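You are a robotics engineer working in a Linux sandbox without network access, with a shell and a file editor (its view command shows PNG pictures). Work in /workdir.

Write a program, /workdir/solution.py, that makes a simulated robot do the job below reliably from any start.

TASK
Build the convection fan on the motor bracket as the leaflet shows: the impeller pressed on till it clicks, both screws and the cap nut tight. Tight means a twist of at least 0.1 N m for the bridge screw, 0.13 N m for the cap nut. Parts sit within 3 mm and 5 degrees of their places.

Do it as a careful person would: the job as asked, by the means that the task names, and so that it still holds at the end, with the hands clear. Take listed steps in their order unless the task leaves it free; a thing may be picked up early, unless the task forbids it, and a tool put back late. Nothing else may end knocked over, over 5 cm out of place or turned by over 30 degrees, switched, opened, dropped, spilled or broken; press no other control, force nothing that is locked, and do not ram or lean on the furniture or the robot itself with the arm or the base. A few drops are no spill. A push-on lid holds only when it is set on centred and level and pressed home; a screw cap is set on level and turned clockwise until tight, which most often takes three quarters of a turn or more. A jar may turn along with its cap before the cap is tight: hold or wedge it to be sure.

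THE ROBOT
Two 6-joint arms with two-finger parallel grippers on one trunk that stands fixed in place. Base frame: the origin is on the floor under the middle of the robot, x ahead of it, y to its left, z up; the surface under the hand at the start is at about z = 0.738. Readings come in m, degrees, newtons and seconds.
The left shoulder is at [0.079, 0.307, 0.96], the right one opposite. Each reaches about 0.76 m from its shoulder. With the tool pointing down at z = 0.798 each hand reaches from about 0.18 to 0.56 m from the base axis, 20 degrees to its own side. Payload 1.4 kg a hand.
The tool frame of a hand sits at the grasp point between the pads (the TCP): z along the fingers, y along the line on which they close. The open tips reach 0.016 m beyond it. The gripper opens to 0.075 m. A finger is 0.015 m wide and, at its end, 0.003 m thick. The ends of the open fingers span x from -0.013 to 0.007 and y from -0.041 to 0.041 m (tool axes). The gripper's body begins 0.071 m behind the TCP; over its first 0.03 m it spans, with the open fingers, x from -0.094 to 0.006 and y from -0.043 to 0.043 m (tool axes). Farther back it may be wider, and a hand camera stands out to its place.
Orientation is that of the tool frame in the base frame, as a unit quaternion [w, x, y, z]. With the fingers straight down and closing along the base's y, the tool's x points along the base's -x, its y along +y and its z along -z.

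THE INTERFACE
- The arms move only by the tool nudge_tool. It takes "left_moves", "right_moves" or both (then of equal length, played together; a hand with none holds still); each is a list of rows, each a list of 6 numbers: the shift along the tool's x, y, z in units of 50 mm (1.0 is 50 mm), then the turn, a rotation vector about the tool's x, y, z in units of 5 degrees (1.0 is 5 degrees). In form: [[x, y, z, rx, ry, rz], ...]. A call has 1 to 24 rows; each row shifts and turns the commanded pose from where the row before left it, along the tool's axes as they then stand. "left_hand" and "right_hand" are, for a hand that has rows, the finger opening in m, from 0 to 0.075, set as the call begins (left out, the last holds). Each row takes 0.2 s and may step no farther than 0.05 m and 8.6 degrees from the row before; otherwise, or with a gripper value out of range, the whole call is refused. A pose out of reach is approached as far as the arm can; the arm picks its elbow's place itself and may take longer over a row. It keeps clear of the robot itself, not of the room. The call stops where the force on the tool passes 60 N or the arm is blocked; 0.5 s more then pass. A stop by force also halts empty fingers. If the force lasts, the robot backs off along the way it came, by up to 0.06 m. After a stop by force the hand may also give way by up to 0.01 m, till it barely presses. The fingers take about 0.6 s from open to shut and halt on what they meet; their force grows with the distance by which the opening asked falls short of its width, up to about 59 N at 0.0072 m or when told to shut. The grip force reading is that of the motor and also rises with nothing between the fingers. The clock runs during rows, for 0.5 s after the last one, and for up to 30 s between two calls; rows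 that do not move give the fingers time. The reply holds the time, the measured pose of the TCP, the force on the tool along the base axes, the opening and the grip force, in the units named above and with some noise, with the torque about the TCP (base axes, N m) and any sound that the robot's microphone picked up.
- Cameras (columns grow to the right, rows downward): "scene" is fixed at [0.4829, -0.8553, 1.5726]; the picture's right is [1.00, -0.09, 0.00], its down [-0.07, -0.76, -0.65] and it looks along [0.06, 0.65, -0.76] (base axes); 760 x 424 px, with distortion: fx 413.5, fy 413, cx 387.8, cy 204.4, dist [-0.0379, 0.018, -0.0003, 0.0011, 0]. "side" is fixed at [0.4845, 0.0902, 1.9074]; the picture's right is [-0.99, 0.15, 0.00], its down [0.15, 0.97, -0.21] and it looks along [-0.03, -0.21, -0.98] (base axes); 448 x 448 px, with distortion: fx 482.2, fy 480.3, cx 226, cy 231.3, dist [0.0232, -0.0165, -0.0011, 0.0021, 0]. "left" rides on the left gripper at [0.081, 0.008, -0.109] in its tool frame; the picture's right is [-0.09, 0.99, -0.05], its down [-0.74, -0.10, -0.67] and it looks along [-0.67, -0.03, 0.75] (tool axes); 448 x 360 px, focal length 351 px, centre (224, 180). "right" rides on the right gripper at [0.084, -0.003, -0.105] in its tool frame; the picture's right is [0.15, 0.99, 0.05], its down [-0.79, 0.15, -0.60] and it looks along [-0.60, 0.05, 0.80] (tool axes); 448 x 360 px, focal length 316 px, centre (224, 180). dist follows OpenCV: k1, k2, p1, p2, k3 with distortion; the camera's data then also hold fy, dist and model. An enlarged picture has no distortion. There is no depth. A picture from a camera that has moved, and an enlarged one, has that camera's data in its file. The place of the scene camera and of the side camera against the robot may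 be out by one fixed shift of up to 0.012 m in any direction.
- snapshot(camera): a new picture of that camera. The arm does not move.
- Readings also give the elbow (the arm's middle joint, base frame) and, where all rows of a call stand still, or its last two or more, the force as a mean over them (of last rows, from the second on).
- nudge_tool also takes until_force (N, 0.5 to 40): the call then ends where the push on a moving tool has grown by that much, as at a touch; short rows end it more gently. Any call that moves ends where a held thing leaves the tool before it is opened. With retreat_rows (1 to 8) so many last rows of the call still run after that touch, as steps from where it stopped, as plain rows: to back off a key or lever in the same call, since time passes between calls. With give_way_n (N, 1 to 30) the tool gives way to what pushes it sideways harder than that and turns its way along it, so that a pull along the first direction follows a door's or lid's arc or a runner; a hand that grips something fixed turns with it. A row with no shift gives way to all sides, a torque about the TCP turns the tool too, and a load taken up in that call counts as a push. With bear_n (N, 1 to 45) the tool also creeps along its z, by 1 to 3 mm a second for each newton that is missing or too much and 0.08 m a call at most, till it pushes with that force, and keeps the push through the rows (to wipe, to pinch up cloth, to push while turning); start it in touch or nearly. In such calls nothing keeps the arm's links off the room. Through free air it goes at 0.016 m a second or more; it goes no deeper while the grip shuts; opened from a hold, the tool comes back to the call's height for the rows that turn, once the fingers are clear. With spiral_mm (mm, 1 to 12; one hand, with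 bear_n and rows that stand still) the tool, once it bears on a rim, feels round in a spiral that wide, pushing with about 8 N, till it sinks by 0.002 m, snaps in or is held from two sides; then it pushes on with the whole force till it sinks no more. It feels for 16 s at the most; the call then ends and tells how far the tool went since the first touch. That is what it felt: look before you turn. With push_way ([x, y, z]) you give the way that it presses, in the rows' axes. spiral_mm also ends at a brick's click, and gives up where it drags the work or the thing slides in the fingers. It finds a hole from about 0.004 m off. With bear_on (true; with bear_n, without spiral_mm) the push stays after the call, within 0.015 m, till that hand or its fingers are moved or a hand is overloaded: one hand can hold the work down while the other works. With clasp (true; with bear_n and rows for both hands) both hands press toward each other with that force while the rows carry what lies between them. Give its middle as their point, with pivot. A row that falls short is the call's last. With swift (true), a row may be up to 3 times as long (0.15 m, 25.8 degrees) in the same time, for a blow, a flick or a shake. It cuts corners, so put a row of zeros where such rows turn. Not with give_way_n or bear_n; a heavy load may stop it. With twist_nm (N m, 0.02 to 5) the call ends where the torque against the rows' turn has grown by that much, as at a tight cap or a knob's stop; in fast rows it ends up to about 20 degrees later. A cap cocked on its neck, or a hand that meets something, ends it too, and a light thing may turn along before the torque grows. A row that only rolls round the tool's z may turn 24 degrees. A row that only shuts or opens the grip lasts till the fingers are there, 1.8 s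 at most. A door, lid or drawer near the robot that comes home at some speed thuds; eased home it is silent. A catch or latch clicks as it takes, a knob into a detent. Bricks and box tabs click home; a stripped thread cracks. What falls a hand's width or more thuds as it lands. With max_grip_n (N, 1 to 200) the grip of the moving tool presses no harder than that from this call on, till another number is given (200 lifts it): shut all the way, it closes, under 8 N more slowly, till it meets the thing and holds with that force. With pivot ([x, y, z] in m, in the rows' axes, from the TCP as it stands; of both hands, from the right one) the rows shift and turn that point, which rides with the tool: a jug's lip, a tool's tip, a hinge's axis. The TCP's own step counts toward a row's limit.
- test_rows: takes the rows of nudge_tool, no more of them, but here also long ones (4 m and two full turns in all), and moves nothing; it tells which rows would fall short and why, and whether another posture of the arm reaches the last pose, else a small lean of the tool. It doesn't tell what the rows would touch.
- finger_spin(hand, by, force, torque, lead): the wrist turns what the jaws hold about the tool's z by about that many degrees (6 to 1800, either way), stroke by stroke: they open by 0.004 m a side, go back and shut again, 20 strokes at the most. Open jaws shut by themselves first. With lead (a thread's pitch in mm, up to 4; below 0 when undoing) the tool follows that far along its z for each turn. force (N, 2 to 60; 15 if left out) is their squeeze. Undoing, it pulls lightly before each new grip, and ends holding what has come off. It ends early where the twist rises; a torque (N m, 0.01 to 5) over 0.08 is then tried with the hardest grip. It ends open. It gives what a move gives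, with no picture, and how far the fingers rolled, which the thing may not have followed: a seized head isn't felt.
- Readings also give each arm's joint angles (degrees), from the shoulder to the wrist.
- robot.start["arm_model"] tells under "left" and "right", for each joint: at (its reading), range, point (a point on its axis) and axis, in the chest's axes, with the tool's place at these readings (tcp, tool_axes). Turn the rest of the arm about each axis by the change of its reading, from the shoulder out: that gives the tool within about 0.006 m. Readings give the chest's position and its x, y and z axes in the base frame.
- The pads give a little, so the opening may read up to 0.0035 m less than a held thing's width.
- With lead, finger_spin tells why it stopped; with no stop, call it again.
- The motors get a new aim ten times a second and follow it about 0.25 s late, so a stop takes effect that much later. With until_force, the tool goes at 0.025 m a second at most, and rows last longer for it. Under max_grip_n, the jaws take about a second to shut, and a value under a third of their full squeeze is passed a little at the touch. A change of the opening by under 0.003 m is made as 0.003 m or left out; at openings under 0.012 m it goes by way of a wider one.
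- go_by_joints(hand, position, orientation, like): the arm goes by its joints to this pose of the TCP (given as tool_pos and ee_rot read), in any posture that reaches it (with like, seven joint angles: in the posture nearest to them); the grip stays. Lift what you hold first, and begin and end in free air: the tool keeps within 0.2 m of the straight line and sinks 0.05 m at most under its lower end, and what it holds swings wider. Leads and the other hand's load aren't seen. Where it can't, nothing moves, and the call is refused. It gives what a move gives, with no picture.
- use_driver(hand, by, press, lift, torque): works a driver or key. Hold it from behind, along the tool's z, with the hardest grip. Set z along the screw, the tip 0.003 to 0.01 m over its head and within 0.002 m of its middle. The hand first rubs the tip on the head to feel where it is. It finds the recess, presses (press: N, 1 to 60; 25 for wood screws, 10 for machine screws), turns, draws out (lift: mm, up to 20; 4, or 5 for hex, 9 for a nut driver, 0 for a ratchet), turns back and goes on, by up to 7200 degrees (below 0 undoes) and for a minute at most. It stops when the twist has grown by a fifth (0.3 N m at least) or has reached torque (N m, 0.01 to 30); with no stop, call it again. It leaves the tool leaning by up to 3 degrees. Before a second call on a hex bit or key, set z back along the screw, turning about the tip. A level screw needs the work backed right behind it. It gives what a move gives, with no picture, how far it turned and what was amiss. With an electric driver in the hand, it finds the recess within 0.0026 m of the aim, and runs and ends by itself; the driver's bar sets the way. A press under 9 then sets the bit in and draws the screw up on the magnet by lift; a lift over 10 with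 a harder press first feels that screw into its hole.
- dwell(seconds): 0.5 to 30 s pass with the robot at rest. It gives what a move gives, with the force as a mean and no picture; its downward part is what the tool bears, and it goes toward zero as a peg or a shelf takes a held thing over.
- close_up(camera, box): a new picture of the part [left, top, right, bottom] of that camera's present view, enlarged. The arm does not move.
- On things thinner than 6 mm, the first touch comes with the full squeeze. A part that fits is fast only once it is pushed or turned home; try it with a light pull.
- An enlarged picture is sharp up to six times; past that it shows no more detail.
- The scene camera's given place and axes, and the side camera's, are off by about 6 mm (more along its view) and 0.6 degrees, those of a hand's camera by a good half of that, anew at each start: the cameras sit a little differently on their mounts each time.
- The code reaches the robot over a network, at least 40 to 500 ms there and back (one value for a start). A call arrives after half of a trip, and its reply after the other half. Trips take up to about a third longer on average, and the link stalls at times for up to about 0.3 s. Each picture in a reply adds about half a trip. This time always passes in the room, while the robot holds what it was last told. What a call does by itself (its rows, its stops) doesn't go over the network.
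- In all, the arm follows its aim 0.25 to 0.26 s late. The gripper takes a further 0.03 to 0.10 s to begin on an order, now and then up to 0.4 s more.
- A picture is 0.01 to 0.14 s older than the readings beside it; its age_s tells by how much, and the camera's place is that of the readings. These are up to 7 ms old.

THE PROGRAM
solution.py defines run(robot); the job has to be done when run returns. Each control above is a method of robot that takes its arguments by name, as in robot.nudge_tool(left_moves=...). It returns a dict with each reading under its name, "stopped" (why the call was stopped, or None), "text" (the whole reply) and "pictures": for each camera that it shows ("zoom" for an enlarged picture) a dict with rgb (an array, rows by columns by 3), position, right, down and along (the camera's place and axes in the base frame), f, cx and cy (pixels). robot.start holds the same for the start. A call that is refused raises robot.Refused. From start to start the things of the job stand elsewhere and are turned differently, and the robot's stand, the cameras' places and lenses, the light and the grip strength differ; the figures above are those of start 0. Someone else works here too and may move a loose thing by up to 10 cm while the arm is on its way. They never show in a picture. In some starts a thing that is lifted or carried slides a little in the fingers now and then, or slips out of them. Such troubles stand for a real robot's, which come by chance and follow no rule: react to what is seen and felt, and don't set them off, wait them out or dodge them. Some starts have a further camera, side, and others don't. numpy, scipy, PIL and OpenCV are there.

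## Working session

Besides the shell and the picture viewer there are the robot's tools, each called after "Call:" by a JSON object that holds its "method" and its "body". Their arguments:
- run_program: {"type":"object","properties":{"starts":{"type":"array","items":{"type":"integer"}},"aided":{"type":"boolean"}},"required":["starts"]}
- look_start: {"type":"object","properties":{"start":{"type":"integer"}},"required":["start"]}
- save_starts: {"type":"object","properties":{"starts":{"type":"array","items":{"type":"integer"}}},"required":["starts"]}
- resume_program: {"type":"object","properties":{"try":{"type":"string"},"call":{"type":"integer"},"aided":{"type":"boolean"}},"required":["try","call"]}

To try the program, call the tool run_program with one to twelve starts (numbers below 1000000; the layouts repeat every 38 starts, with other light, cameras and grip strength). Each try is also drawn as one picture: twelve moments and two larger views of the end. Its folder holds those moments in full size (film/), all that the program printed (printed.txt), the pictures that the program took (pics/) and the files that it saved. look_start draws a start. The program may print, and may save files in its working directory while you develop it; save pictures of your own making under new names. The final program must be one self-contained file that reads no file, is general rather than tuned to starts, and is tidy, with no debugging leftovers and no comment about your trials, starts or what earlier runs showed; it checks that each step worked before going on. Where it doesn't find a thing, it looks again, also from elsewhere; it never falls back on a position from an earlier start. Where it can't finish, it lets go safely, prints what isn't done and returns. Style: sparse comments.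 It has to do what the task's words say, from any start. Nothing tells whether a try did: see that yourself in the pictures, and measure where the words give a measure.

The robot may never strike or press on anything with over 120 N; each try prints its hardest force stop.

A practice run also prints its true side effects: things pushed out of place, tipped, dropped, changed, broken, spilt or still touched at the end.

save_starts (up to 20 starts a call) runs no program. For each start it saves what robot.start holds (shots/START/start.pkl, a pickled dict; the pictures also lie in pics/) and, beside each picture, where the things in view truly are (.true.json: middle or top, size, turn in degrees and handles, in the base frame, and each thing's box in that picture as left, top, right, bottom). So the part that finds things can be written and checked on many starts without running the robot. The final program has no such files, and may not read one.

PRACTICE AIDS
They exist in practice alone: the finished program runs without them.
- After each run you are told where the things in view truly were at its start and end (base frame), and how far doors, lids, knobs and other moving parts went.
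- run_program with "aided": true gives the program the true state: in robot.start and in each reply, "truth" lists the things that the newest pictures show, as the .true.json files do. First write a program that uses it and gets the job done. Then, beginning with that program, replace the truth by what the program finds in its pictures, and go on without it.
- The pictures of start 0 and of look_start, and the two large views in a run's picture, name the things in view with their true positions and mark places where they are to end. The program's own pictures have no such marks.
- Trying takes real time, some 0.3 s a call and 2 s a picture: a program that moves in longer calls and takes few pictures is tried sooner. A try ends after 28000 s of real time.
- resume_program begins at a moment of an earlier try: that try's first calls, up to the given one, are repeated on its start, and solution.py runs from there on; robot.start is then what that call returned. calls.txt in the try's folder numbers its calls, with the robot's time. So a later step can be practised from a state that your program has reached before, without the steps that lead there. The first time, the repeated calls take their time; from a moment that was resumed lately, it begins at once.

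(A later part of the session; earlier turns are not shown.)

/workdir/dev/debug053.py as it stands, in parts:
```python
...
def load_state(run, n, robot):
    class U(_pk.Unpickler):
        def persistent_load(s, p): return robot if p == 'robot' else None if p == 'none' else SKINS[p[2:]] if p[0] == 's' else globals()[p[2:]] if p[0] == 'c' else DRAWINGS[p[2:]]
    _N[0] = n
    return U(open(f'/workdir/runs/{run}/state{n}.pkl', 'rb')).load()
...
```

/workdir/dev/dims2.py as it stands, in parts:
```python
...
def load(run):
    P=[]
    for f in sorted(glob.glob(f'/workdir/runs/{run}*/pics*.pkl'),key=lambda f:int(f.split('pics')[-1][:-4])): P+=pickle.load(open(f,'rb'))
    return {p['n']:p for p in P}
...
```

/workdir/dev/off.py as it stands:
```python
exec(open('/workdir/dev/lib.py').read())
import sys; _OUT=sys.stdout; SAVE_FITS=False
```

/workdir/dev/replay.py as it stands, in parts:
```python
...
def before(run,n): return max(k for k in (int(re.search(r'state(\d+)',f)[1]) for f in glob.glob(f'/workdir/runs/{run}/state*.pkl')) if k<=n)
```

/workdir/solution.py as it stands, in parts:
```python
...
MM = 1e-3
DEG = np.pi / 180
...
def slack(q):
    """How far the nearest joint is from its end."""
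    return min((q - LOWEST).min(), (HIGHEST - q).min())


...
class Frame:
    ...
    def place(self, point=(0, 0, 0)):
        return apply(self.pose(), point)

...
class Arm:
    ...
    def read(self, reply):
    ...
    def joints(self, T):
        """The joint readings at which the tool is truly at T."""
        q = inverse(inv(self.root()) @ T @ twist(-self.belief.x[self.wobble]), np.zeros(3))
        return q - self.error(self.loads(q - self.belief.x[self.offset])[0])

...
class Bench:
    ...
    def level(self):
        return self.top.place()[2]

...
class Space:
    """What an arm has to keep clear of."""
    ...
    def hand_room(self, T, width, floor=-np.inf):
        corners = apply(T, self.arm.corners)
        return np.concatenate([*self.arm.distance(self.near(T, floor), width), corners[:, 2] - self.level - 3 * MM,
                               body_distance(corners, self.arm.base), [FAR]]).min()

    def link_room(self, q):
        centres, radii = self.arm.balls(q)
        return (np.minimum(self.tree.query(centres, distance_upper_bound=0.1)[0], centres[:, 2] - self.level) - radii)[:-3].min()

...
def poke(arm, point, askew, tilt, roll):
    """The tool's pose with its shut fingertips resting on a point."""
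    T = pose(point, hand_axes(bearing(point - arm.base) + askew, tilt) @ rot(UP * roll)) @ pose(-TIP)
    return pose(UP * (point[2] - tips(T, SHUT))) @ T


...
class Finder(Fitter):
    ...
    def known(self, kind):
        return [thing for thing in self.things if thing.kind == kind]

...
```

```bash
cd /workdir && cat dev/replay.py && cat dev/full.py && cat dev/lib.py && cat build.sh && cat dev/tq.py; ls runs/053_start104 runs/044_start66 | head -60; cat runs/053_start104/printed.txt; cat runs/053_start107/printed.txt
```

```text
exec(open('/workdir/dev/off.py').read())
import json,glob,os,re
os.makedirs('/tmp/rp',exist_ok=True); os.chdir('/tmp/rp'); KEEP=False
class End(Exception): pass
def picture(run,n,_c={}):
    if run not in _c:
        F=sorted((f for f in glob.glob(f'/workdir/runs/{run}/pics/*.png') if '/000_' not in f),key=lambda f:int(os.path.basename(f).split('_')[0]))
        N=[int(l.split()[0]) for l in open(f'/workdir/runs/{run}/calls.txt') if 'close_up' in l or 'snapshot' in l]
        assert len(F)==len(N),(len(F),len(N)); _c[run]=dict(zip(N,F))
    f=_c[run][n]
    return f.split('_')[-1][:-4],dict(json.load(open(f[:-3]+'json')),rgb=cv2.imread(f)[...,::-1].copy())
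class Replay:
    Refused=RuntimeError
    def __init__(s,run,last=1e9):
        s.run=run; s.last=last; s.C={c[0]:c for c in _pk.load(open(f'/workdir/runs/{run}/log.pkl','rb'))[0]}
    def __getattr__(s,name):
        if name.startswith('__'): raise AttributeError
        def call(**kw):
            _N[0]+=1; n,nm,k,r=s.C[_N[0]]
            pic=name in('snapshot','close_up')
            if n>s.last or pic!=(nm in('snapshot','close_up')): raise End(n)
            if 'truth' in r: TRUTH['now']=r['truth']
            if pic: p=picture(s.run,n)[1]; r=dict(r,pictures={'zoom':p,kw['camera']:p})
            return r
        return call
def before(run,n): return max(k for k in (int(re.search(r'state(\d+)',f)[1]) for f in glob.glob(f'/workdir/runs/{run}/state*.pkl')) if k<=n)
LIMIT = 7000
def main(robot):
    global KEEP
    KEEP = False
    import os
    say('cwd', os.getcwd(), list(robot.start['pictures']))
    if int(robot.start['left_tool_pos'][0] * 1e4) % 5 == 0: robot.start['pictures'].pop('side', None); say('NO SIDE')
    B = Builder(robot)
    try: B.build(); say('DONE')
    except (Trouble, robot.Refused) as e: say('GAVE UP', e, _tb.format_exc()); print('GAVE UP', e)
    B.persist(B.finish)
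    audit(B, robot)
"""Builds the convection fan. Lengths are in metres, except the part drawings, which are in millimetres."""
import itertools
from collections import Counter, namedtuple
from contextlib import suppress

import cv2
import numpy as np
from numpy.linalg import inv, norm, solve
from scipy.ndimage import binary_erosion
from scipy.spatial import ConvexHull, cKDTree
from scipy.spatial.transform import Rotation

MM = 1e-3
DEG = np.pi / 180
UP = np.array([0.0, 0.0, 1.0])


class Trouble(Exception):
    """A step did not work out."""


# ---------------------------------------------------------------- geometry

def rot(vector):
    return cv2.Rodrigues(np.array(vector, float))[0]


def pose(place=(0, 0, 0), axes=None):
    T = np.eye(4)
    T[:3, 3] = place
    if axes is not None:
        T[:3, :3] = axes
    return T


def yawed(angle, place=(0, 0, 0)):
    return pose(place, rot(UP * angle))


def yaw_of(T):
    return np.arctan2(T[1, 0], T[0, 0])


def bearing(vector):
    return np.arctan2(vector[1], vector[0])


def wrap(angle, period=2 * np.pi):
    return (angle + period / 2) % period - period / 2


def apply(T, points):
    return np.asarray(points, float) @ T[:3, :3].T + T[:3, 3]


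def twist(x):
    return pose(x[:3], rot(x[3:]))


def untwist(T):
    w = np.array([T[2, 1] - T[1, 2], T[0, 2] - T[2, 0], T[1, 0] - T[0, 1]]) / 2
    if T[0, 0] + T[1, 1] + T[2, 2] < 2.9999:
        w = Rotation.from_matrix(T[:3, :3]).as_rotvec()
    return np.concatenate([T[:3, 3], w])


def angle_between(a, b):
    return np.arctan2(norm(np.cross(a, b)), np.dot(a, b))


def swing(a, b):
    """The least rotation that takes direction a to direction b."""
    axis = np.cross(a, b)
    return rot(axis / max(norm(axis), 1e-12) * angle_between(a, b))


def between(A, B, share):
    turn = untwist(inv(A) @ B)[3:]
    return pose(A[:3, 3] + share * (B[:3, 3] - A[:3, 3]), A[:3, :3] @ rot(turn * share))


def hand_axes(heading, tilt=0.0, lean=0.0):
    """Fingers down, then tilted toward the heading and leant to its side."""
    return rot(UP * heading) @ rot([lean, 0, 0]) @ rot([0, -tilt, 0]) @ np.diag([-1.0, 1.0, -1.0])


# ---------------------------------------------------------------- kinematics

JOINT_AXES = np.array([[0, 0, 1], [0, 1, 0], [0, 1, 0], [0, 1, 0], [0, 0, -1], [1, 0, 0]], float)
LINKS = np.array([[0.02, 0, 0], [0, 0, 0.264], [0.245, 0, 0.06], [0.074, 0, 0], [0, 0, 0], [0.1663, 0, -0.044]])
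FLANGE = np.array([[0, 0, 1], [0, 1, 0], [-1, 0, 0]], float)
LOWEST = np.array([-100, -60, -63, -85, -84, -115]) * DEG
HIGHEST = np.array([100, 110, 80, 85, 84, 115]) * DEG


def chain(q, base):
    """The joints' places and axes, and the tool's pose."""
    p, R, places, axes = base, np.eye(3), [], []
    for axis, link, angle in zip(JOINT_AXES, LINKS, q):
        places.append(p)
        axes.append(R @ axis)
        R = R @ rot(axis * angle)
        p = p + R @ link
    return np.array(places), np.array(axes), pose(p, R @ FLANGE)


def forward(q, base):
    return chain(q, base)[2]


def jacobian(q, base, point=(0, 0, 0)):
    places, axes, T = chain(q, base)
    return np.vstack([np.cross(axes, apply(T, point) - places).T, axes.T])


def inverse(T, base):
    R = T[:3, :3] @ FLANGE.T
    wrist = T[:3, 3] - R @ LINKS[5] - base
    q1 = bearing(wrist)
    M = rot(-UP * q1) @ R
    pitch, q5 = np.arctan2(-M[2, 0], M[0, 0]), -np.arcsin(np.clip(M[1, 0], -1, 1))
    q6 = np.arctan2(-M[1, 2], M[1, 1])
    r = np.hypot(wrist[0], wrist[1]) - LINKS[0, 0] - LINKS[3, 0] * np.cos(pitch)
    z = wrist[2] + LINKS[3, 0] * np.sin(pitch)
    a, b = LINKS[1, 2], np.hypot(LINKS[2, 0], LINKS[2, 2])
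    bend = np.arccos(min(1.0, max(-1.0, (r * r + z * z - a * a - b * b) / (2 * a * b))))
    q2 = np.arctan2(r, z) - np.arctan2(b * np.sin(bend), a + b * np.cos(bend))
    q3 = bend - np.arctan2(LINKS[2, 0], LINKS[2, 2])
    return np.array([q1, q2, q3, pitch - q2 - q3, q5, q6])


def slack(q):
    """How far the nearest joint is from its end."""
    return min((q - LOWEST).min(), (HIGHEST - q).min())


def lifted(q, height):
    """The joints with the tool that much higher, and tilted as little as the arm's reach allows."""
    T, axis = forward(q, np.zeros(3)), rot(UP * q[0])[:, 1]
    for tilt in sorted(np.arange(-30, 51, 1.5) * DEG, key=abs):
        higher = inverse(pose(T[:3, 3] + UP * height, rot(-axis * tilt) @ T[:3, :3]), np.zeros(3))
        if slack(higher) > min(slack(q), 2 * DEG) - 1e-6:
            return higher
    return q - np.eye(6)[1] * height / norm(T[:2, 3])


# ---------------------------------------------------------------- shapes

def spread(length, gap, least, most):
    n = int(np.clip(length / gap, least, most))
    return (np.arange(n) + 0.5) / max(n, 1)


class Lines:
    """Straight edges that hide nothing."""
    solid, tone = False, None

    def __init__(self, pairs):
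        self.pairs = np.array(pairs, float) * MM

    def edges(self, eye, gap):
        points, ways = [], []
        for a, b in self.pairs:
            length = norm(b - a)
            share = spread(length, gap, 0, 24)[:, None]
            points.append(a + share * (b - a))
            ways.append(0 * share + (b - a) / length)
        return np.vstack(points), np.vstack(ways)


class Hull:
    """A convex solid round some corners."""
    solid = True

    def __init__(self, corners):
        self.corners = np.array(corners, float) * MM
        self.planes = np.unique(ConvexHull(self.corners).equations.round(9), axis=0)

    def distance(self, points):
        return (self.planes[:, :3] @ points.T + self.planes[:, 3:]).max(0)

    def hides(self, eye, points, margin):
        rate = (points - eye) @ self.planes[:, :3].T + 1e-15
        t = (margin - self.planes[:, 3] - self.planes[:, :3] @ eye) / rate
        return np.where(rate < 0, t, 0).max(1) < np.where(rate > 0, t, 1).min(1).clip(max=1)


class Box(Hull, Lines):
    def __init__(self, xs, ys, zs, tone=None, turn=0.0):
        corners = np.array(list(itertools.product(xs, ys, zs)), float) @ rot(UP * turn).T
        Hull.__init__(self, corners)
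        Lines.__init__(self, [corners[[i, i | bit]] for i in range(8) for bit in (1, 2, 4) if not i & bit])
        self.tone = tone

    def skin(self, gap):
        sides = self.corners[[4, 2, 1]] - self.corners[0]
        grid = np.array(list(itertools.product(*(np.linspace(0, 1, int(norm(s) / gap) + 2) for s in sides))))
        return self.corners[0] + grid[((grid == 0) | (grid == 1)).any(1)] @ sides


class Round:
    """An upright cylinder, smooth or with flats; without height, a mere circle."""

    def __init__(self, radius, zs, tone=None, x=0.0, bore=0.0, flats=720):
        self.radius, self.bore, self.tone, self.facet = radius * MM, bore * MM, tone, 2 * np.pi / flats
        self.low, self.high = np.broadcast_to(zs, 2) * MM
        self.centre = np.array([x * MM, 0, 0])
        self.solid = self.high > self.low

    def circle(self, radius, z, gap):
        a = spread(2 * np.pi * radius, gap, 8, 56) * 2 * np.pi
        out, normal = (np.column_stack([np.cos(b), np.sin(b), 0 * b]) for b in (a, a - wrap(a, self.facet)))
        return self.centre + radius * out / (out * normal).sum(1)[:, None] + UP * z, normal[:, [1, 0, 2]] * [-1, 1, 0]

    def edges(self, eye, gap):
        parts = [self.circle(r, self.high, gap) for r in (self.radius, self.bore) if r]
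        offset = eye - self.centre
        if self.solid and norm(offset[:2]) > self.radius:
            parts.append(self.circle(self.radius, self.low, gap))
            seen = (self.high - self.low) * norm(offset[:2]) / norm(offset)
            z = self.low + spread(seen, gap, 0, 20)[:, None] * (self.high - self.low)
            for side in (1, -1):
                a = bearing(offset) + side * np.arccos(self.radius / norm(offset[:2]))
                parts.append((self.centre + self.radius * np.array([np.cos(a), np.sin(a), 0]) + z * UP, 0 * z + UP))
        return np.vstack([p[0] for p in parts]), np.vstack([p[1] for p in parts])

    def distance(self, points):
        sideways = norm((points - self.centre)[:, :2], axis=1) - self.radius
        return np.max([sideways, self.low - points[:, 2], points[:, 2] - self.high], 0)

    def hides(self, eye, points, margin):
        ray, e = points - eye, (eye - self.centre)[:2]
        a, b = (ray[:, :2] ** 2).sum(1) + 1e-15, ray[:, :2] @ e
        half = np.sqrt(np.maximum(b * b - a * (e @ e - (self.radius + margin) ** 2), 0))
        ends = np.sort((np.array([[self.low - margin], [self.high + margin]]) - eye[2]) / (ray[:, 2] + 1e-15), 0)
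        enter, leave = np.maximum((-b - half) / a, ends[0]).clip(0), np.minimum((-b + half) / a, ends[1]).clip(max=1)
        half = np.sqrt(np.maximum(b * b - a * (e @ e - self.bore ** 2), 0))
        return (enter < leave) & ((enter < (-b - half) / a) | (leave > (-b + half) / a))

    def skin(self, gap):
        rings = [(self.radius, z) for z in np.linspace(self.low, self.high, int((self.high - self.low) / gap) + 2)]
        rings += [(r, self.high) for r in np.arange(self.radius - gap, self.bore, -gap)]
        return np.vstack([self.circle(r, z, gap)[0] for r, z in rings])


class Placed:
    """A shape at a pose."""

    def __init__(self, shape, T):
        self.shape, self.T, self.back, self.solid = shape, T, inv(T), shape.solid

    def edges(self, eye, gap):
        points, ways = self.shape.edges(apply(self.back, eye), gap)
        return apply(self.T, points), ways @ self.back[:3, :3]

    def hides(self, eye, points, margin):
        return self.shape.hides(apply(self.back, eye), apply(self.back, points), margin)


def path(*corners):
    return Lines(list(zip(corners, corners[1:])))


def patch(xs, ys, z):
    return path(*[(xs[i], ys[j], z) for i, j in ((0, 0), (0, 1), (1, 1), (1, 0), (0, 0))])


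def vanes(count, radii, half, zs, tone):
    return [Box(radii, (-half, half), zs, tone, 2 * np.pi * k / count) for k in range(count)]


# ---------------------------------------------------------------- part drawings

DRAWINGS = {
    'bracket': [Box((-79.7, 79.7), (-54.8, 54.8), (4, 7), 'grey'), patch((25, 75.2), (-48.5, -39.4), 7),
                Round(10.95, (7, 18), 'brass', bore=4.2), Round(3.95, (7, 33.8), 'brass', -55),
                Round(4.35, (7, 58), 'steel', 26, 2.55), Round(4.35, (7, 58), 'steel', -26, 2.55)],
    'rotor': [Round(4, (0.7, 16), 'steel'), Round(15, (15.9, 34), 'steel'), Round(14, 35), Round(4, (35, 64.2), 'steel'),
              Round(3, (65, 107.4), 'steel'), Round(2.9, (107.2, 117.2), 'steel'), Round(2, 118.7)],
    'long spacer': [Round(8, (0, 16), 'blue', bore=5.1)],
    'stator': [Box((-36, 36), (-27, 27), (0, 20), 'black'), Round(16.1, 20), Round(4.85, 20, x=26),
               Round(4.85, 20, x=-26), Box((39, 66), (-17, 17), (2, 27), 'copper'),
               Box((36, 64), (19, 27), (0, 20), 'black'), Box((36, 64), (-27, -19), (0, 20), 'black'),
               Box((37.7, 68), (17, 19), (0, 29)), Box((37.7, 68), (-19, -17), (0, 29))],
    'short spacer': [Round(8, (0, 12), 'brass', bore=5.1)],
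    'bush': [Round(8, (0, 10.5), 'white', bore=4.4)],
    'bridge': [Box((-37, 37), (-11, 11), (0, 9), 'grey'), Round(8.95, 9, 'brass', bore=4.15),
               Round(3.15, 9, x=26), Round(3.15, 9, x=-26)],
    'screw': [Round(2.9, (1.5, 12.2), 'steel'), Round(2, 0), Round(5.5, (12.2, 15.4), 'steel'), Round(4.45, 16.4)],
    'disc': [Round(27, (0, 1.5), 'white'), Round(8, (1.5, 12), 'white', bore=3.25),
             *vanes(6, (14, 25.9), 0.62, (1.5, 11), 'white')],
    'collar': [Round(8, (0, 12), 'black', bore=3.3)],
    'impeller': [Round(68, (0, 2), 'black'), Round(11.9, (2, 15), 'black', bore=3.1),
                 *vanes(8, (42, 67.3), 0.5, (2, 18), 'black')],
    'washer': [Round(11, (0, 4), 'red', bore=3.3)],
    'nut': [Round(13, (0, 12), 'brass', flats=12), Round(3.1, 0)],
    'rest': [Box((-19.3, 19.3), (-19.3, 19.3), (0, 4)), Box((-19.3, 19.3), (-5.8, 5.8), (4, 12))],
}
SKINS = {kind: np.vstack([shape.skin(5 * MM) for shape in shapes if shape.solid]) for kind, shapes in DRAWINGS.items()}
BORE = DRAWINGS['stator'][1]
SKINS['stator'] = np.vstack([SKINS['stator'][norm(SKINS['stator'][:, :2], axis=1) > BORE.radius],
                             BORE.circle(BORE.radius, BORE.high, 3 * MM)[0]])
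SYMMETRY = {'bracket': 360 * DEG, 'stator': 360 * DEG, 'bridge': 180 * DEG, 'rest': 180 * DEG, 'disc': 60 * DEG,
            'impeller': 45 * DEG, 'nut': 30 * DEG}
PARTS = Counter({'bracket': 1, 'impeller': 1, 'stator': 1, 'disc': 1, 'bridge': 1, 'rotor': 1, 'nut': 1, 'washer': 1,
                 'long spacer': 2, 'short spacer': 2, 'bush': 1, 'collar': 1, 'screw': 2})
RINGS = ('long spacer', 'short spacer', 'bush', 'collar')
KEYED, SPINNING = ('stator', 'bridge'), ('disc', 'impeller', 'nut')
LYING = {kind: pose(UP * z * MM, rot([0, tilt * DEG, 0]))
         for kind, z, tilt in [('screw', 2.45, 76), ('rotor', 15, 90), ('nut', 13, 90), *((ring, 8, 90) for ring in RINGS)]}
WEIGHTS = {'bracket': 6.0, 'stator': 4.0, 'rotor': 1.3, 'impeller': 1.0, 'bridge': 0.4, 'nut': 0.3}

# A style of grip: x and z of the point between the pads, the width, the floor under the tips, a cost, the part's
< truncated lines 352-2746 >
...(self, trouble):
        """Takes stock after a trouble: what has left the fingers or its place has to be found anew."""
        lost, begun = getattr(trouble, 'thing', None), self.seats[0].part is not None
        for arm in self.arms:
            self.belief.fade(arm.offset, 1, np.eye(6) * (0.15 * DEG) ** 2)
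            if arm.held:
                arm.read(self.robot.dwell(seconds=1.0))
            if arm.holding() and arm.held is lost:
                arm.hold.blind, lost = True, None
            elif arm.held and not arm.holding():
                lost, arm.held = arm.held, None
                arm.drag.carry(0)
        if lost in self.things and not (begun and lost.kind == 'bracket'):
            self.lose(lost)
        for arm in sorted(self.arms, key=lambda arm: arm.busy):
            if not arm.parked:
                arm.relax()
                if arm.shut and not arm.held:
                    arm.grip(arm.width + 9 * MM)
                with suppress(Hindered):
                    self.withdraw(arm, 0.05 * arm.busy, 0.03 * self.touched)
                arm.busy = False
                if arm.partner.busy:
                    self.park(arm)
        if self.touched and not self.regain() and not self.carrier():
            raise Trouble('the fan cannot be made out')

    def gather(self):
        """Searches once for each part that has gone missing, so that the hands know what lies where."""
        for kind in [kind for kind in self.missing() if kind not in self.sought]:
            self.sought.add(kind)
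            while self.missing()[kind] and self.search(kind, kind not in self.last_seen):
                pass

    def persist(self, move, *arguments):
        """Repeats a move until it tells that its goal is reached."""
        troubles, pending = [], None
        for _ in range(40):
            try:
                CHECKPOINT(self, pending)
                if pending:
                    self.recover(pending)
                    pending = None
                if not self.carrier() and move != self.finish:
                    self.gather()
                if move(*arguments):
                    return
            except (Trouble, self.robot.Refused) as trouble:
                say('TROUBLE', trouble, tr(getattr(getattr(trouble, 'thing', None), 'kind', None)))
                pending = trouble
                troubles.append(str(trouble))
                if troubles.count(str(trouble)) > 8:
                    raise
                print(f'Trying again: {trouble}.')
        raise Trouble('too many moves were in vain')

    def build(self):
        if self.shore is None:
            self.survey()
        if not self.seats[0].part:
            self.persist(self.place_bracket)
            self.persist(self.prepare)
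        for seat in self.seats:
            if not seat.done:
                self.persist(self.fill, seat)

    def finish(self):
        """Sets down what is still held and takes the hands away."""
        if self.carrier():
            return self.put_aside(self.carrier())
        for arm in sorted(self.arms, key=lambda arm: arm.busy):
            self.park(arm)
        return True


def run(robot):
    builder = Builder(robot)
    try:
        builder.build()
        print('The fan is built.')
    except Exception as trouble:
        print(f'Stopped: {trouble}. Not done:', ', '.join(seat.kind for seat in builder.seats if not seat.done))
    try:
        builder.persist(builder.finish)
    except (Trouble, robot.Refused) as trouble:
        print(f'The hands could not be taken clear: {trouble}')

# ======== development harness ========
import pickle as _pk, time as _time, traceback as _tb
np.set_printoptions(suppress=True, precision=2, linewidth=200)
_OUT = None; _N = [0]; _PICS = []; _CALLS = []; TRUTH = {}; _FITS = []; SAVE_FITS = True; KEEP = True
NAMES = {'motor bracket': 'bracket', 'motor rotor': 'rotor', 'motor stator': 'stator', 'thrust bush': 'bush', 'bearing bridge': 'bridge', 'cooling disc': 'disc', 'shaft collar': 'collar', 'fiber washer': 'washer', 'bridge screw': 'screw', 'fan impeller': 'impeller', 'cap nut': 'nut', 'long spacer': 'long spacer', 'short spacer': 'short spacer'}
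def say(*a):
    print(f'#{_N[0]}', *a, file=_OUT, flush=True)
_STD = ('tool_pos', 'ee_rot', 'contact_force', 'mean force', 'wrist_torque', 'grip_width', 'grasp_force', 'joint angles', 'elbow', 'chest', 'joints allow', 'times; it', 'taken', 'stops so far')
class Spy:
    def __init__(s, robot): s.r = robot; s.start = robot.start; s.Refused = robot.Refused
    def __getattr__(s, name):
        f = getattr(s.r, name)
        def call(**kw):
            _N[0] += 1
            r = f(**kw)
            ex = [l for l in r['text'].split('\n') if not l.startswith('t:') and not any(k in l.split(':')[0] for k in _STD)]
            if ex or r['stopped']: say('  REPLY', name, r['stopped'], ex)
            if 'truth' in r: TRUTH['now'] = r['truth']
            _CALLS.append((_N[0], name, kw, {k: v for k, v in r.items() if k != 'pictures'}))
            return r
        return call
def draw(view, items, sc=1, im=None):
    if im is None: im = cv2.resize(np.ascontiguousarray(view.rgb[..., ::-1]), None, fx=sc, fy=sc, interpolation=cv2.INTER_CUBIC)
    for shapes, T, col, hid in items:
        P = outline(shapes, T, 4 * T[2, 3] / view.f)[0]; P = apply(T, P)
        if hid: P = P[~hid(P)]
        for x, y in view.pixels(P).clip(-9, 3000): cv2.circle(im, (int(round((x + .5) * sc - .5)), int(round((y + .5) * sc - .5))), sc // 2, col, -1)
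    return im
_shoot = Bench.shoot
def shoot(self, camera, box=None):
    v = _shoot(self, camera, box); v.n = _N[0]; v.cam = camera
    if KEEP: _PICS.append(dict(n=v.n, cam=camera, png=cv2.imencode('.jpg', v.rgb, [1, 97])[1], f=v.f, cx=v.centre[0] + .5, cy=v.centre[1] + .5, C=v.frame.pose(), level=self.level(), arms=[(a.q.copy(), a.width, a.pose(), a.mount, a.camera.local(), a.play.copy(), a.held and a.held.kind) for a in self.arms], truth=TRUTH.get('now'), things=[(t.kind, t.pose()) for t in self.things]))
    return v
Bench.shoot = shoot
_match = match
def match(view, shapes, guesses, hidden):
    fit = _match(view, shapes, guesses, hidden); expected = guesses[len(guesses) // 2][0]
    name = next((n for n, s in DRAWINGS.items() if s is shapes or shapes[0] in s), 'other')
    if hasattr(view, 'n') and SAVE_FITS:
        C = view.frame.pose()
        if fit:
            say(f'   fit {view.cam} {name} score {fit.score:.2f} n {fit.count} share {fit.share:.2f} strain {fit.strain:.1f} d', C[:3, :3] @ (fit.T[:3, 3] - expected[:3, 3]) / MM, (C @ expected)[:3, :3] @ untwist(inv(expected) @ fit.T)[3:] / DEG)
            _FITS.append(dict(n=view.n, name=name, T=fit.T, info=fit.info, pull=fit.pull, score=fit.score, strain=fit.strain))
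        else: say(f'   fit {view.cam} {name} none')
        view.im = draw(view, [(shapes, fit.T, (0, 0, 255) if fit.good(.45) else (255, 0, 255), hidden)] if fit else [(shapes, expected, (255, 255, 0), hidden)], im=getattr(view, 'im', None)); view.k = getattr(view, 'k', 0) + 1
        if fit: cv2.putText(view.im, f'{name} {fit.score:.2f} {fit.strain:.0f}', (3, 15 + 13 * view.k), 0, .4, (0, 255, 255), 1)
        cv2.imwrite(f'f{view.n:04d}.jpg', view.im, [1, 90])
    return fit
def true_pose(t, level):
    k = NAMES[t['name']]; c = np.array(t['centre']); T = yawed(t['yaw'] * DEG, [c[0], c[1], level + (0.012 if k == 'washer' else 0)])
    if k == 'stator': T = T @ pose([-0.016, 0, 0])
    if k == 'screw': T = T @ yawed(np.pi / 2) @ pose([-.0078, 0, 0]) @ LYING['screw']
    return T
def run(robot):
    global _OUT
    _OUT = open('log.txt', 'w'); t0 = _time.time()
    if 'truth' in robot.start: TRUTH['now'] = robot.start['truth']
    try: main(Spy(robot))
    except Exception: say(_tb.format_exc()); print('EXC', _tb.format_exc()[-300:])
    finally:
        say('real', _time.time() - t0, 'cpu', _time.process_time(), 'MB', __import__('resource').getrusage(0).ru_maxrss // 1024)
        _pk.dump((_CALLS, _FITS), open('log.pkl', 'wb'))
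        for k in range(0, len(_PICS), 60): _pk.dump(_PICS[k:k + 60], open(f'pics{k // 60}.pkl', 'wb'))

def from_truth(B, robot):
    TR = [t for t in robot.start['truth'] if t['name'] in NAMES]
    level = np.mean([t['centre'][2] - t['size'][2] / 2 for t in TR if NAMES[t['name']] not in ('washer', 'screw')])
    B.top.T = pose(UP * level); B.belief.fade(B.top.own, .1, 0)
    for t in TR: B.add(NAMES[t['name']], true_pose(t, level), deviations(1.5, 0, 0, 1 if NAMES[t['name']] != 'screw' else 3))
    edge = min(t['centre'][0] for t in TR) - .03
    B.edge = edge
    B.mounted['bracket'] = next(t for t in B.things if t.kind == 'bracket')
def calibrate(B):
    for A in B.arms: A.relax()
    for A in B.arms:
        br = min((t for t in B.things if t.kind in ('bracket', 'stator')), key=lambda t: norm(t.place() - A.base) + .1 * (t.kind == 'stator'))
        P = br.place() + UP * .01; far = max(0, norm((P - A.base)[:2]) - .42) * 150
        for w, (h, yaw, tilt) in zip((.075, .04, .075), [(.18, 0, 10), (.13, -30, 30), (.16, 60, 10)]):
            for extra in range(0, 40, 5):
                Rr = hand_axes(bearing(P - A.base), (tilt + extra) * DEG) @ rot(UP * yaw * DEG); T = pose(P - Rr @ np.array([-.5 * (h - .05), 0, h]), Rr)
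                if slack(A.joints(T)) > 0 and Space(B, A).room(A.joints(T), w) > .02:
                    B.travel(A, T, w); v = B.shoot(A.side); B.measure_fingers(A, v); B.measure(v, br); break

class _P(_pk.Pickler):
    def persistent_id(s, o):
        if isinstance(o, Spy): return 'robot'
        if isinstance(o, type) and globals().get(o.__name__) is o and o.__module__ == Spy.__module__: return 'c:' + o.__name__
        if isinstance(o, Space): return 'none'
        if isinstance(o, np.ndarray):
            for k, v in SKINS.items():
                if v is o: return 's:' + k
        if isinstance(o, list):
            for k, v in DRAWINGS.items():
                if v is o: return 'd:' + k
def save_state(obj):
    with open(f'state{_N[0]}.pkl', 'wb') as f: _P(f).dump(obj)
    say('CHECKPOINT')
Hold.blind, Hold.tries, Seat.tries, Seat.felt = False, 0, 0, False
def load_state(run, n, robot):
    class U(_pk.Unpickler):
        def persistent_load(s, p): return robot if p == 'robot' else None if p == 'none' else SKINS[p[2:]] if p[0] == 's' else globals()[p[2:]] if p[0] == 'c' else DRAWINGS[p[2:]]
    _N[0] = n
    return U(open(f'/workdir/runs/{run}/state{n}.pkl', 'rb')).load()
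def DBG(*a): pass
def tr(kind):
    return [(np.round(np.array(t['centre']) * 1000).astype(int).tolist(), t.get('yaw', 0), t.get('tilt', 0)) for t in TRUTH.get('now', []) if NAMES.get(t['name']) == kind]
CZ = {'rotor': 59.4, 'long spacer': 8, 'stator': 14.5, 'short spacer': 6, 'bush': 5.25, 'bridge': 4.5, 'screw': 8.2, 'disc': 6, 'collar': 6, 'impeller': 9, 'washer': 2, 'nut': 8}
def rel(thing):
    "true place of the thing's origin in the bracket's frame (if upright), its yaw and tilt"
    b = tr('bracket'); t = tr(thing.kind)
    if b: TRUTH['b'] = b
    b = TRUTH.get('b')
    if not b or not t: return 'T?'
    c, yaw, tilt = min(t, key=lambda e: norm(np.array(e[0]) * MM - thing.place(thing.middle)))
    p = rot(-UP * b[0][1] * DEG) @ (np.array(c) - b[0][0]) + [-16 * (thing.kind == 'stator'), 0, 29 - CZ.get(thing.kind, 29)]
    return f'T({p[0]:.0f},{p[1]:.0f},{p[2]:.0f} y{yaw:.0f} t{tilt})'
LIMIT = 1e9
def CHECKPOINT(B, pending):
    if _time.time() - _T0 > LIMIT: raise SystemError('time limit')
    if not pending and _N[0] > TRUTH.get('saved', -9) + 3: save_state(B); TRUTH['saved'] = _N[0]
_T0 = _time.time()

def audit(B, robot):
    for cam in B.fixed:
        T = robot.snapshot(camera=cam).get('truth', [])
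        b = next((t for t in T if t['name'] == 'motor bracket'), None)
        if b: say('AUDIT', '; '.join(f"{NAMES[t['name']][:7]} {','.join('%.0f' % v for v in rot(-UP * b['yaw'] * DEG) @ (np.array(t['centre']) - b['centre']) / MM + [-16 * ('stator' in t['name']), 0, 29 - CZ[NAMES[t['name']]]])} t{t.get('tilt')}" for t in T if t['name'] in NAMES and t is not b)); break
_scan = Finder.scan
def scan(self, *a):
    if _time.time() - _T0 > LIMIT: raise SystemError('time limit')
    return _scan(self, *a)
Finder.scan = scan
#!/bin/bash
cd /workdir; cat src/*.py > dev/core.py; cat dev/core.py dev/debug.py > dev/lib.py
if [ -n "$1" ]; then cat dev/lib.py "$@" > solution.py; else cp dev/core.py solution.py; fi
python3 -m py_compile solution.py
import re,sys,glob
for f in sorted(glob.glob(f'/workdir/runs/{sys.argv[1]}_start*/log.txt')):
    cur=None; p=0
    for l in open(f):
        if 'TIGHTEN' in l: cur=[];last=None;tot=0
        elif cur is not None and ' stroke ' in l:
            m=re.search(r'stroke (\w+) (-?\d+) ([-\d.]+) \[.*?\] ([\d.]+) ([-\d.]+) T(?:\(.*? y(-?\d+))?',l)
            y=m[6] and int(m[6]); d=None if y is None or last is None else (last-y+20)%360-20; last=y
            cur.append(f"{'' if m[1]=='True' else '!'}{m[3]}:{float(m[5]):.2f}/{d}"); st=m[2]
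        elif cur is not None and ' prove ' in l: cur[-1]+=' p%.2f'%float(l.split()[2]) if len(sys.argv)>2 else ''; p=float(l.split()[2])
        elif cur is not None and re.match(r'#\d+ (tight|TROUBLE)',l):
            print(f.split('_start')[1].split('/')[0],l.split()[1:4],' '.join(cur[-7:]), 'P%.2f'%p if '!' in ''.join(cur[-3:]) else ''); cur=None
runs/044_start66:
calls.txt
f0005.jpg
f0006.jpg
f0007.jpg
f0008.jpg
f0009.jpg
f0010.jpg
f0011.jpg
f0012.jpg
f0013.jpg
f0014.jpg
f0015.jpg
f0016.jpg
f0017.jpg
f0018.jpg
f0019.jpg
f0020.jpg
f0021.jpg
f0022.jpg
f0023.jpg
f0024.jpg
f0025.jpg
f0026.jpg
f0027.jpg
f0028.jpg
f0029.jpg
f0030.jpg
f0032.jpg
f0034.jpg
f0035.jpg
f0036.jpg
f0037.jpg
f0038.jpg
f0039.jpg
f0040.jpg
f0041.jpg
f0042.jpg
f0044.jpg
f0045.jpg
f0046.jpg
f0047.jpg
f0048.jpg
f0049.jpg
f0050.jpg
f0052.jpg
f0053.jpg
f0055.jpg
f0056.jpg
f0058.jpg
f0060.jpg
f0062.jpg
f0065.jpg
f0067.jpg
f0069.jpg
f0071.jpg
f0072.jpg
f0073.jpg
f0075.jpg
f0077.jpg
Trying again: the disc is not where it should be.
Trying again: the short spacer does not go on.
The screw is turned home, with a twist of 0.37 N m.
Trying again: the screw cannot be taken where it lies.
Trying again: the screw cannot be taken where it lies.
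Trying again: the screw cannot be taken where it lies.
Trying again: the screw cannot be taken where it lies.
Trying again: the screw cannot be taken where it lies.
Trying again: the screw cannot be taken where it lies.
Trying again: the screw cannot be taken where it lies.
Trying again: the screw cannot be taken where it lies.
Stopped: the screw cannot be taken where it lies. Not done: screw, disc, collar, impeller, washer, nut
Trying again: the bridge is not where it should be.
Trying again: the fingers find nothing to turn.
The screw is turned home, with a twist of 0.06 N m.
The screw is turned home, with a twist of 0.11 N m.
Trying again: the impeller has moved.
The nut is turned home, with a twist of 0.23 N m.
The fan is built.
```

```bash
cd /workdir && for r in 041_start28 043_start28 044_start66; do echo == $r; grep -E "DRAW|draw |drawn|PLAN screw|PICK screw|halfway screw|prepare screw" runs/$r/log.txt | cut -c1-230 | head -24; done; ls -d runs/*start28 runs/*start66; grep -l DRAW runs/0[45]*/log.txt
```

```text
== 041_start28
#175 prepare screw [14.0, 14.0]
#438 PLAN screw 1.6406857038462301
#438 PICK screw [464.91 230.46 731.  ] left tilt 32.0 room 5.0033257395074715 cost 0.6103993079851753 Style(x=0, z=13.8, width=11, floor=0, cost=0, axis=None, turn=0, lean=0) q [-15.77  35.59  29.3    0.91 -19.03 -37.69]
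#637 PLAN screw inf
#638 PLAN screw inf
#639 PLAN screw inf
#640 PLAN screw inf
#641 PLAN screw inf
#642 PLAN screw inf
== 043_start28
#172 prepare screw [14.0, 14.0]
#172 DRAW screw left [-10.  53.  60.] [  9.24 -16.01  -8.  ] [-23.64  40.95   0.  ] 11.263067185642576 [([461, 224, 735], -105.0, 76)]
#182 draw [11.72 -9.06  5.8 ] [-5.4, 0.8, 1.0] [([764, 228, 735], -29.0, 76), ([461, 224, 735], -105.0, 76)]
#183 drawn [-11.29  30.42   4.44] [3.8, -0.8, -2.4] [([756, 260, 735], 149.0, 76), ([461, 224, 735], -105.0, 76)]
#185 prepare screw [14.0, 14.0]
#185 DRAW screw left [ 30.  56. -60.] [21.45  5.75 -8.  ] [-46.73 -12.52   0.  ] 11.648269398894662 [([756, 260, 735], 149.0, 76), ([461, 224, 735], -105.0, 76)]
#195 draw [27.12 12.05  7.3 ] [2.5, 0.0, -0.4] [([756, 260, 735], 149.0, 76), ([461, 224, 735], -105.0, 76)]
#196 drawn [-19.36   1.43   5.86] [2.6, -0.2, -1.4] [([723, 262, 735], 158.0, 76), ([461, 224, 735], -105.0, 76)]
#198 prepare screw [14.0, 14.0]
#198 DRAW screw left [ 30.  50. -30.] [18.38  0.   -8.  ] [-46.34  -0.     0.  ] 5.798827763593643 [([723, 262, 735], 158.0, 76), ([461, 224, 735], -105.0, 76)]
#205 draw [22.7   7.4   7.63] [-3.9, 0.7, 1.5] [([723, 262, 735], 158.0, 76), ([461, 224, 735], -105.0, 76)]
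#206 drawn [-20.69   8.1   11.72] [4.5, -0.4, -0.7] [([695, 263, 735], 14.0, 76), ([461, 224, 735], -105.0, 76)]
#208 prepare screw [np.float64(2.190252849607079), np.float64(2.190252849607079)]
== 044_start66
#148 prepare screw [14.0, 14.0]
#148 DRAW screw left [-10.  50.  60.] [-0.  0.  0.] [-24.75  24.75   0.  ] 14.032585292358235 [([766, 225, 735], -8.0, 76), ([459, 221, 735], -91.0, 76)]
#156 draw [2.39 8.02 9.65] [0.7, 0.7, -0.3] [([766, 224, 735], -8.0, 76), ([459, 221, 735], -91.0, 76)]
#157 drawn [-25.42  21.92   4.06] [4.8, -0.7, -0.6] [([763, 225, 735], -12.0, 76), ([459, 221, 735], -91.0, 76)]
#159 prepare screw [14.0, 14.0]
#159 DRAW screw left [ 10.  53. -30.] [-0. -0.  0.] [-35.  -0.   0.] 13.491380784252097 [([763, 225, 735], -12.0, 76), ([459, 221, 735], -91.0, 76)]
#169 draw [ 0.2   7.73 10.49] [0.8, 0.7, 0.3] [([763, 225, 735], -12.0, 76), ([459, 221, 735], -91.0, 76)]
#170 drawn [-38.64  10.72   5.06] [4.1, -0.4, -1.3] [([761, 226, 735], -15.0, 76), ([459, 221, 735], -91.0, 76)]
#172 prepare screw [14.0, 14.0]
#172 DRAW screw left [-20.  53.  60.] [18.58  0.   -8.  ] [-47.29  -0.     0.  ] 9.6867311715404 [([761, 226, 735], -15.0, 76), ([459, 221, 735], -91.0, 76)]
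#178 prepare screw [14.0, 14.0]
#178 DRAW screw left [ 10.  53. -30.] [-0. -0.  0.] [-35.  -0.   0.] 13.161961633436718 [([761, 226, 735], -15.0, 76), ([459, 221, 735], -91.0, 76)]
#188 draw [ 0.74  6.32 15.39] [5.0, -0.8, -1.0] [([761, 226, 735], -15.0, 76), ([459, 221, 735], -91.0, 76)]
#189 drawn [-39.32  10.27   5.04] [4.5, -0.9, -0.9] [([761, 226, 735], -15.0, 76), ([459, 221, 735], -91.0, 76)]
#194 prepare screw [14.0, 14.0]
#194 DRAW screw left [ 10.  53. -30.] [-0.  0.  0.] [-33.81   9.06   0.  ] 13.09035733682295 [([761, 226, 735], -15.0, 76), ([459, 221, 735], -91.0, 76)]
#203 draw [-0.47  9.28 11.29] [-5.2, 0.3, 2.0] [([761, 226, 735], -15.0, 76), ([459, 221, 735], -91.0, 76)]
#204 drawn [-39.07  17.14   4.77] [3.4, 0.2, -1.1] [([758, 226, 735], -127.0, 76), ([459, 221, 735], -91.0, 76)]
#206 prepare screw [14.0, 14.0]
#206 DRAW screw left [-20.  53.  60.] [16.67  0.   -8.  ] [-47.29  -0.     0.  ] 11.560346593242308 [([758, 226, 735], -127.0, 76), ([459, 221, 735], -91.0, 76)]
#213 draw [16.7  9.6  5.5] [-2.0, -0.1, 0.5] [([758, 226, 735], -127.0, 76), ([459, 221, 735], -91.0, 76)]
#214 drawn [-29.16   9.87   8.06] [4.6, 0.4, -1.5] [([727, 220, 736], -107.0, 89), ([459, 221, 735], -91.0, 76)]
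#216 prepare screw [14.0, 14.0]
#216 DRAW screw left [ 10.  50. -30.] [ 13.27 -13.27  -8.  ] [-32.77  32.77   0.  ] 7.897141476056946 [([727, 219, 735], -103.0, 76), ([459, 221, 735], -91.0, 76)]
runs/041_start28
runs/043_start28
runs/044_start66
runs/040_start13/log.txt
runs/040_start16/log.txt
runs/040_start49/log.txt
runs/042_start24/log.txt
runs/043_start28/log.txt
runs/044_start41/log.txt
runs/044_start44/log.txt
runs/044_start54/log.txt
runs/044_start62/log.txt
runs/044_start66/log.txt
runs/045_start62/log.txt
runs/046_start62/log.txt
runs/048_start60/log.txt
runs/049_start67/log.txt
runs/050_start92/log.txt
```

```bash
cd /workdir && cat dev/off.py; grep -n "HAND_HULLS =" -A14 src/c_parts.py; grep -n "^GRIPS" -A26 src/c_parts.py; grep -n "ASLANT =" src/*.py
```

```text
exec(open('/workdir/dev/lib.py').read())
import sys; _OUT=sys.stdout; SAVE_FITS=False
68:HAND_HULLS = [Box((-94, 6), (-45, 45), (-92, -68)), Box((-92, -14), (-30, 30), (-200, -92))]
69-
70-
45:GRIPS = {'bracket': [Style(0, 13, 22, 7), Style(26, 40, 9, 7, 1), Style(-26, 40, 9, 7, 1)],
46-         'rotor': [Style(0, 53, 8), Style(0, 85, 6, 0, 1), Style(0, 25, 30, 0, 2)],
47-         'stator': [Style(16, 13, 54, axis=1), Style(-25, 19, 22, 0, 4, 0),
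48-                    *(Style(-29.5, 19, 31, 0, 4.5, 0, turn * DEG) for turn in (-36.9, 36.9))],
49-         'bridge': [Style(x, 5, 22, 0, abs(x) / 28, 1) for x in (0, 14, -14, 28, -28)],
50-         'long spacer': [Style(0, 11, 16)], 'short spacer': [Style(0, 7, 16)], 'bush': [Style(0, 6, 16)],
51-         'collar': [Style(0, 7, 16)], 'screw': [Style(0, 13.8, 11, 5.5)], 'disc': [Style(0, 7, 52, 0.5)],
52-         'impeller': [Style(0, 9, 24, 2)], 'washer': [Style(0, 2, 22, -3), Style(0, 2, 22, -1.5, 1)], 'nut': [Style(0, 7, 26.3)]}
53-ASLANT = Style(0, 11, 13, 0, 5)  # a screw taken anyhow, to be laid down elsewhere
54-
55-# A finger by height: z, the x of its back edge, its thickness.
56-FINGER = ((16.3, -5.1, 2.7), (1, -18.6, 5.4), (-11.1, -26.3, 7.55), (-29, -37.6, 14.85), (-44, -52, 21), (-68, -92, 24))
57-FRONT = 6
58-
59-
60-def finger_lines(width):
61-    half = width / MM / 2
62-    return [path(*[(back, side * half, z) for z, back, _ in FINGER[3::-1]], (FRONT, side * half, FINGER[0][0]),
63-                 *[(FRONT, side * (half + thick), z) for z, _, thick in FINGER[:5]]) for side in (1, -1)]
64-
65-
66-FINGER_HULLS = [Hull([(x, y, z) for z, back, thick in rows for x in (FRONT, back) for y in (0, thick)])
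67-                for rows in (FINGER[:3], FINGER[2:5], FINGER[4:])]
68-HAND_HULLS = [Box((-94, 6), (-45, 45), (-92, -68)), Box((-92, -14), (-30, 30), (-200, -92))]
69-
70-
src/c_parts.py:53:ASLANT = Style(0, 11, 13, 0, 5)  # a screw taken anyhow, to be laid down elsewhere
```

```bash
cd /workdir && ./build.sh dev/full.py && cp final_053.py solution.py && cat > /tmp/t1.py <<'E'
exec(open('/workdir/dev/replay.py').read())
import pickle
S=pickle.load(open(glob.glob('/workdir/shots/*/start.pkl')[0],'rb'))
print(S['arm_model']['left']['range'])
run='044_start66'
n=before(run,148); B=load_state(run,n,None)
th=max(B.known('screw'),key=lambda t:t.place()[0]); print(n,th.place(th.middle),B.level())
arm=[a for a in B.arms if a.side=='left'][0]; print(arm.base, arm.belief.x[arm.offset]/DEG)
sp=Space(B,arm,[th])
c=th.place(th.middle); u=(c-arm.base)*[1,1,0]; print('dist',norm(u)); u/=norm(u)
for roll in range(-120,121,15):
    best=[]
    for askew in range(-40,41,10):
        for tilt in np.arange(40,76,2):
            for d in np.arange(0.06,-0.06,-0.003):
                P=c+u*d; P[2]=B.level()+3*MM
                T=poke(arm,P,askew*DEG,tilt*DEG,roll*DEG); q=arm.joints(T)
                if slack(q)>3*DEG:
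                    r=min(sp.hand_room(T,0,0),sp.link_room(q))
                    if r>1.2*MM: best.append((round(d/MM),askew,tilt,round(sp.hand_room(T,0,0)/MM,1),round(sp.link_room(q)/MM,1),(q/DEG).round().tolist()))
                    break
    print(roll,max(best) if best else None)
E
python3 /tmp/t1.py
```

```text
[[-148.0, 173.0], [-88.0, 118.0], [0.0, 0.0], [2.0, 175.0], [-88.0, 88.0], [2.0, 178.0], [-118.0, 118.0]]
145 [0.77 0.22 0.73] 0.729618474144586
[0.06 0.3  0.96] [ 0.22  0.68 -0.37 -0.18 -1.07  0.42]
dist 0.7094967224701206
-120 None
-105 None
-90 (-12, 20, np.int64(40), np.float64(2.7), np.float64(14.2), [-5.0, 84.0, -57.0, 26.0, -11.0, -106.0])
-75 (-9, 20, np.int64(44), np.float64(2.1), np.float64(15.2), [-6.0, 83.0, -56.0, 21.0, -12.0, -90.0])
-60 (18, 10, np.int64(56), np.float64(3.2), np.float64(3.1), [-4.0, 87.0, -58.0, 5.0, -5.0, -65.0])
-45 (12, 20, np.int64(56), np.float64(4.0), np.float64(29.1), [-7.0, 87.0, -59.0, 9.0, -16.0, -58.0])
-30 (-3, 10, np.int64(52), np.float64(4.7), np.float64(15.3), [-5.0, 85.0, -60.0, 13.0, -6.0, -36.0])
-15 (-15, 10, np.int64(50), np.float64(5.5), np.float64(22.8), [-6.0, 84.0, -59.0, 16.0, -6.0, -22.0])
0 (-18, 10, np.int64(50), np.float64(2.6), np.float64(31.6), [-7.0, 84.0, -59.0, 16.0, -7.0, -8.0])
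15 (-21, 10, np.int64(50), np.float64(4.8), np.float64(41.2), [-9.0, 83.0, -57.0, 15.0, -8.0, 6.0])
30 (0, -10, np.int64(54), np.float64(2.6), np.float64(16.3), [-6.0, 84.0, -56.0, 9.0, 10.0, 35.0])
45 (18, -10, np.int64(58), np.float64(4.0), np.float64(22.5), [-6.0, 88.0, -59.0, 4.0, 10.0, 49.0])
60 (33, -20, np.int64(64), np.float64(3.1), np.float64(1.3), [-4.0, 90.0, -58.0, -4.0, 21.0, 69.0])
75 (-3, -20, np.int64(46), np.float64(2.0), np.float64(15.7), [-6.0, 84.0, -57.0, 19.0, 16.0, 89.0])
90 None
105 None
120 None
```

```bash
cd /workdir && ls runs/053_start104 runs/053_start104/film; wc -l runs/053_start104/calls.txt; ls runs/053_start104/pics | wc -l; cat dev/pp.py; sed -n 150,156p runs/053_start104/calls.txt | cut -c1-200; cat runs/053_start104/pics/000_left.json | head -c 700
```

```text
runs/053_start104:
calls.txt
film
film.png
pics
printed.txt
solution.py

runs/053_start104/film:
00_0s.png
01_36s.png
02_82s.png
03_155s.png
04_232s.png
05_369s.png
06_542s.png
07_748s.png
08_973s.png
09_1198s.png
10_1403s.png
11_1603s.png
774 runs/053_start104/calls.txt
362
import sys,glob,os,json,numpy as np,cv2
run=sys.argv[1]; ns=[int(a) for a in sys.argv[3:]]; cols=int(sys.argv[2])
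F=sorted((f for f in glob.glob(f'/workdir/runs/{run}/pics/*.png') if '/000_' not in f),key=lambda f:int(os.path.basename(f).split('_')[0]))
N=[int(l.split()[0]) for l in open(f'/workdir/runs/{run}/calls.txt') if 'close_up' in l or 'snapshot' in l]
D=dict(zip(N,F)); ims=[]
for n in ns:
    n=min(N,key=lambda k:abs(k-n)) if n>0 else N[n]
    j=json.load(open(D[n][:-3]+'json')); p,a=np.array(j['position']),np.array(j['along'])
    print(n,os.path.basename(D[n]),p.round(3),a.round(2))
    im=cv2.resize(cv2.imread(D[n]),(400,320)); cv2.putText(im,str(n),(5,20),0,0.7,(0,255,255),2); ims.append(im)
while len(ims)%cols: ims.append(ims[0]*0)
cv2.imwrite('/workdir/pics/m.png',np.vstack([np.hstack(ims[k:k+cols]) for k in range(0,len(ims),cols)]))
150 247.7 s nudge_tool
151 249.6 s nudge_tool
152 251.2 s nudge_tool
153 252.5 s nudge_tool
154 253.9 s nudge_tool
155 255.8 s nudge_tool
156 256.0 s close_up
{"position": [0.2564, 0.2205, 1.0505], "right": [0.0753, 0.9971, 0.011], "down": [0.793, -0.0666, 0.6056], "along": [0.6046, -0.037, -0.7957], "f": 313.8, "cx": 224.0, "cy": 180.0, "age_s": 0.103}
```

Call:
{"method": "save_starts", "body": {"starts": [104,142,180,218]}}

```text
shots/104: start.pkl, pics/000_scene.true.json, pics/000_right.true.json, pics/000_left.true.json, pics/000_side.true.json
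shots/142: start.pkl, pics/000_scene.true.json, pics/000_right.true.json, pics/000_left.true.json, pics/000_side.true.json
shots/180: start.pkl, pics/000_scene.true.json, pics/000_right.true.json, pics/000_left.true.json, pics/000_side.true.json
shots/218: start.pkl, pics/000_scene.true.json, pics/000_right.true.json, pics/000_left.true.json, pics/000_side.true.json
```

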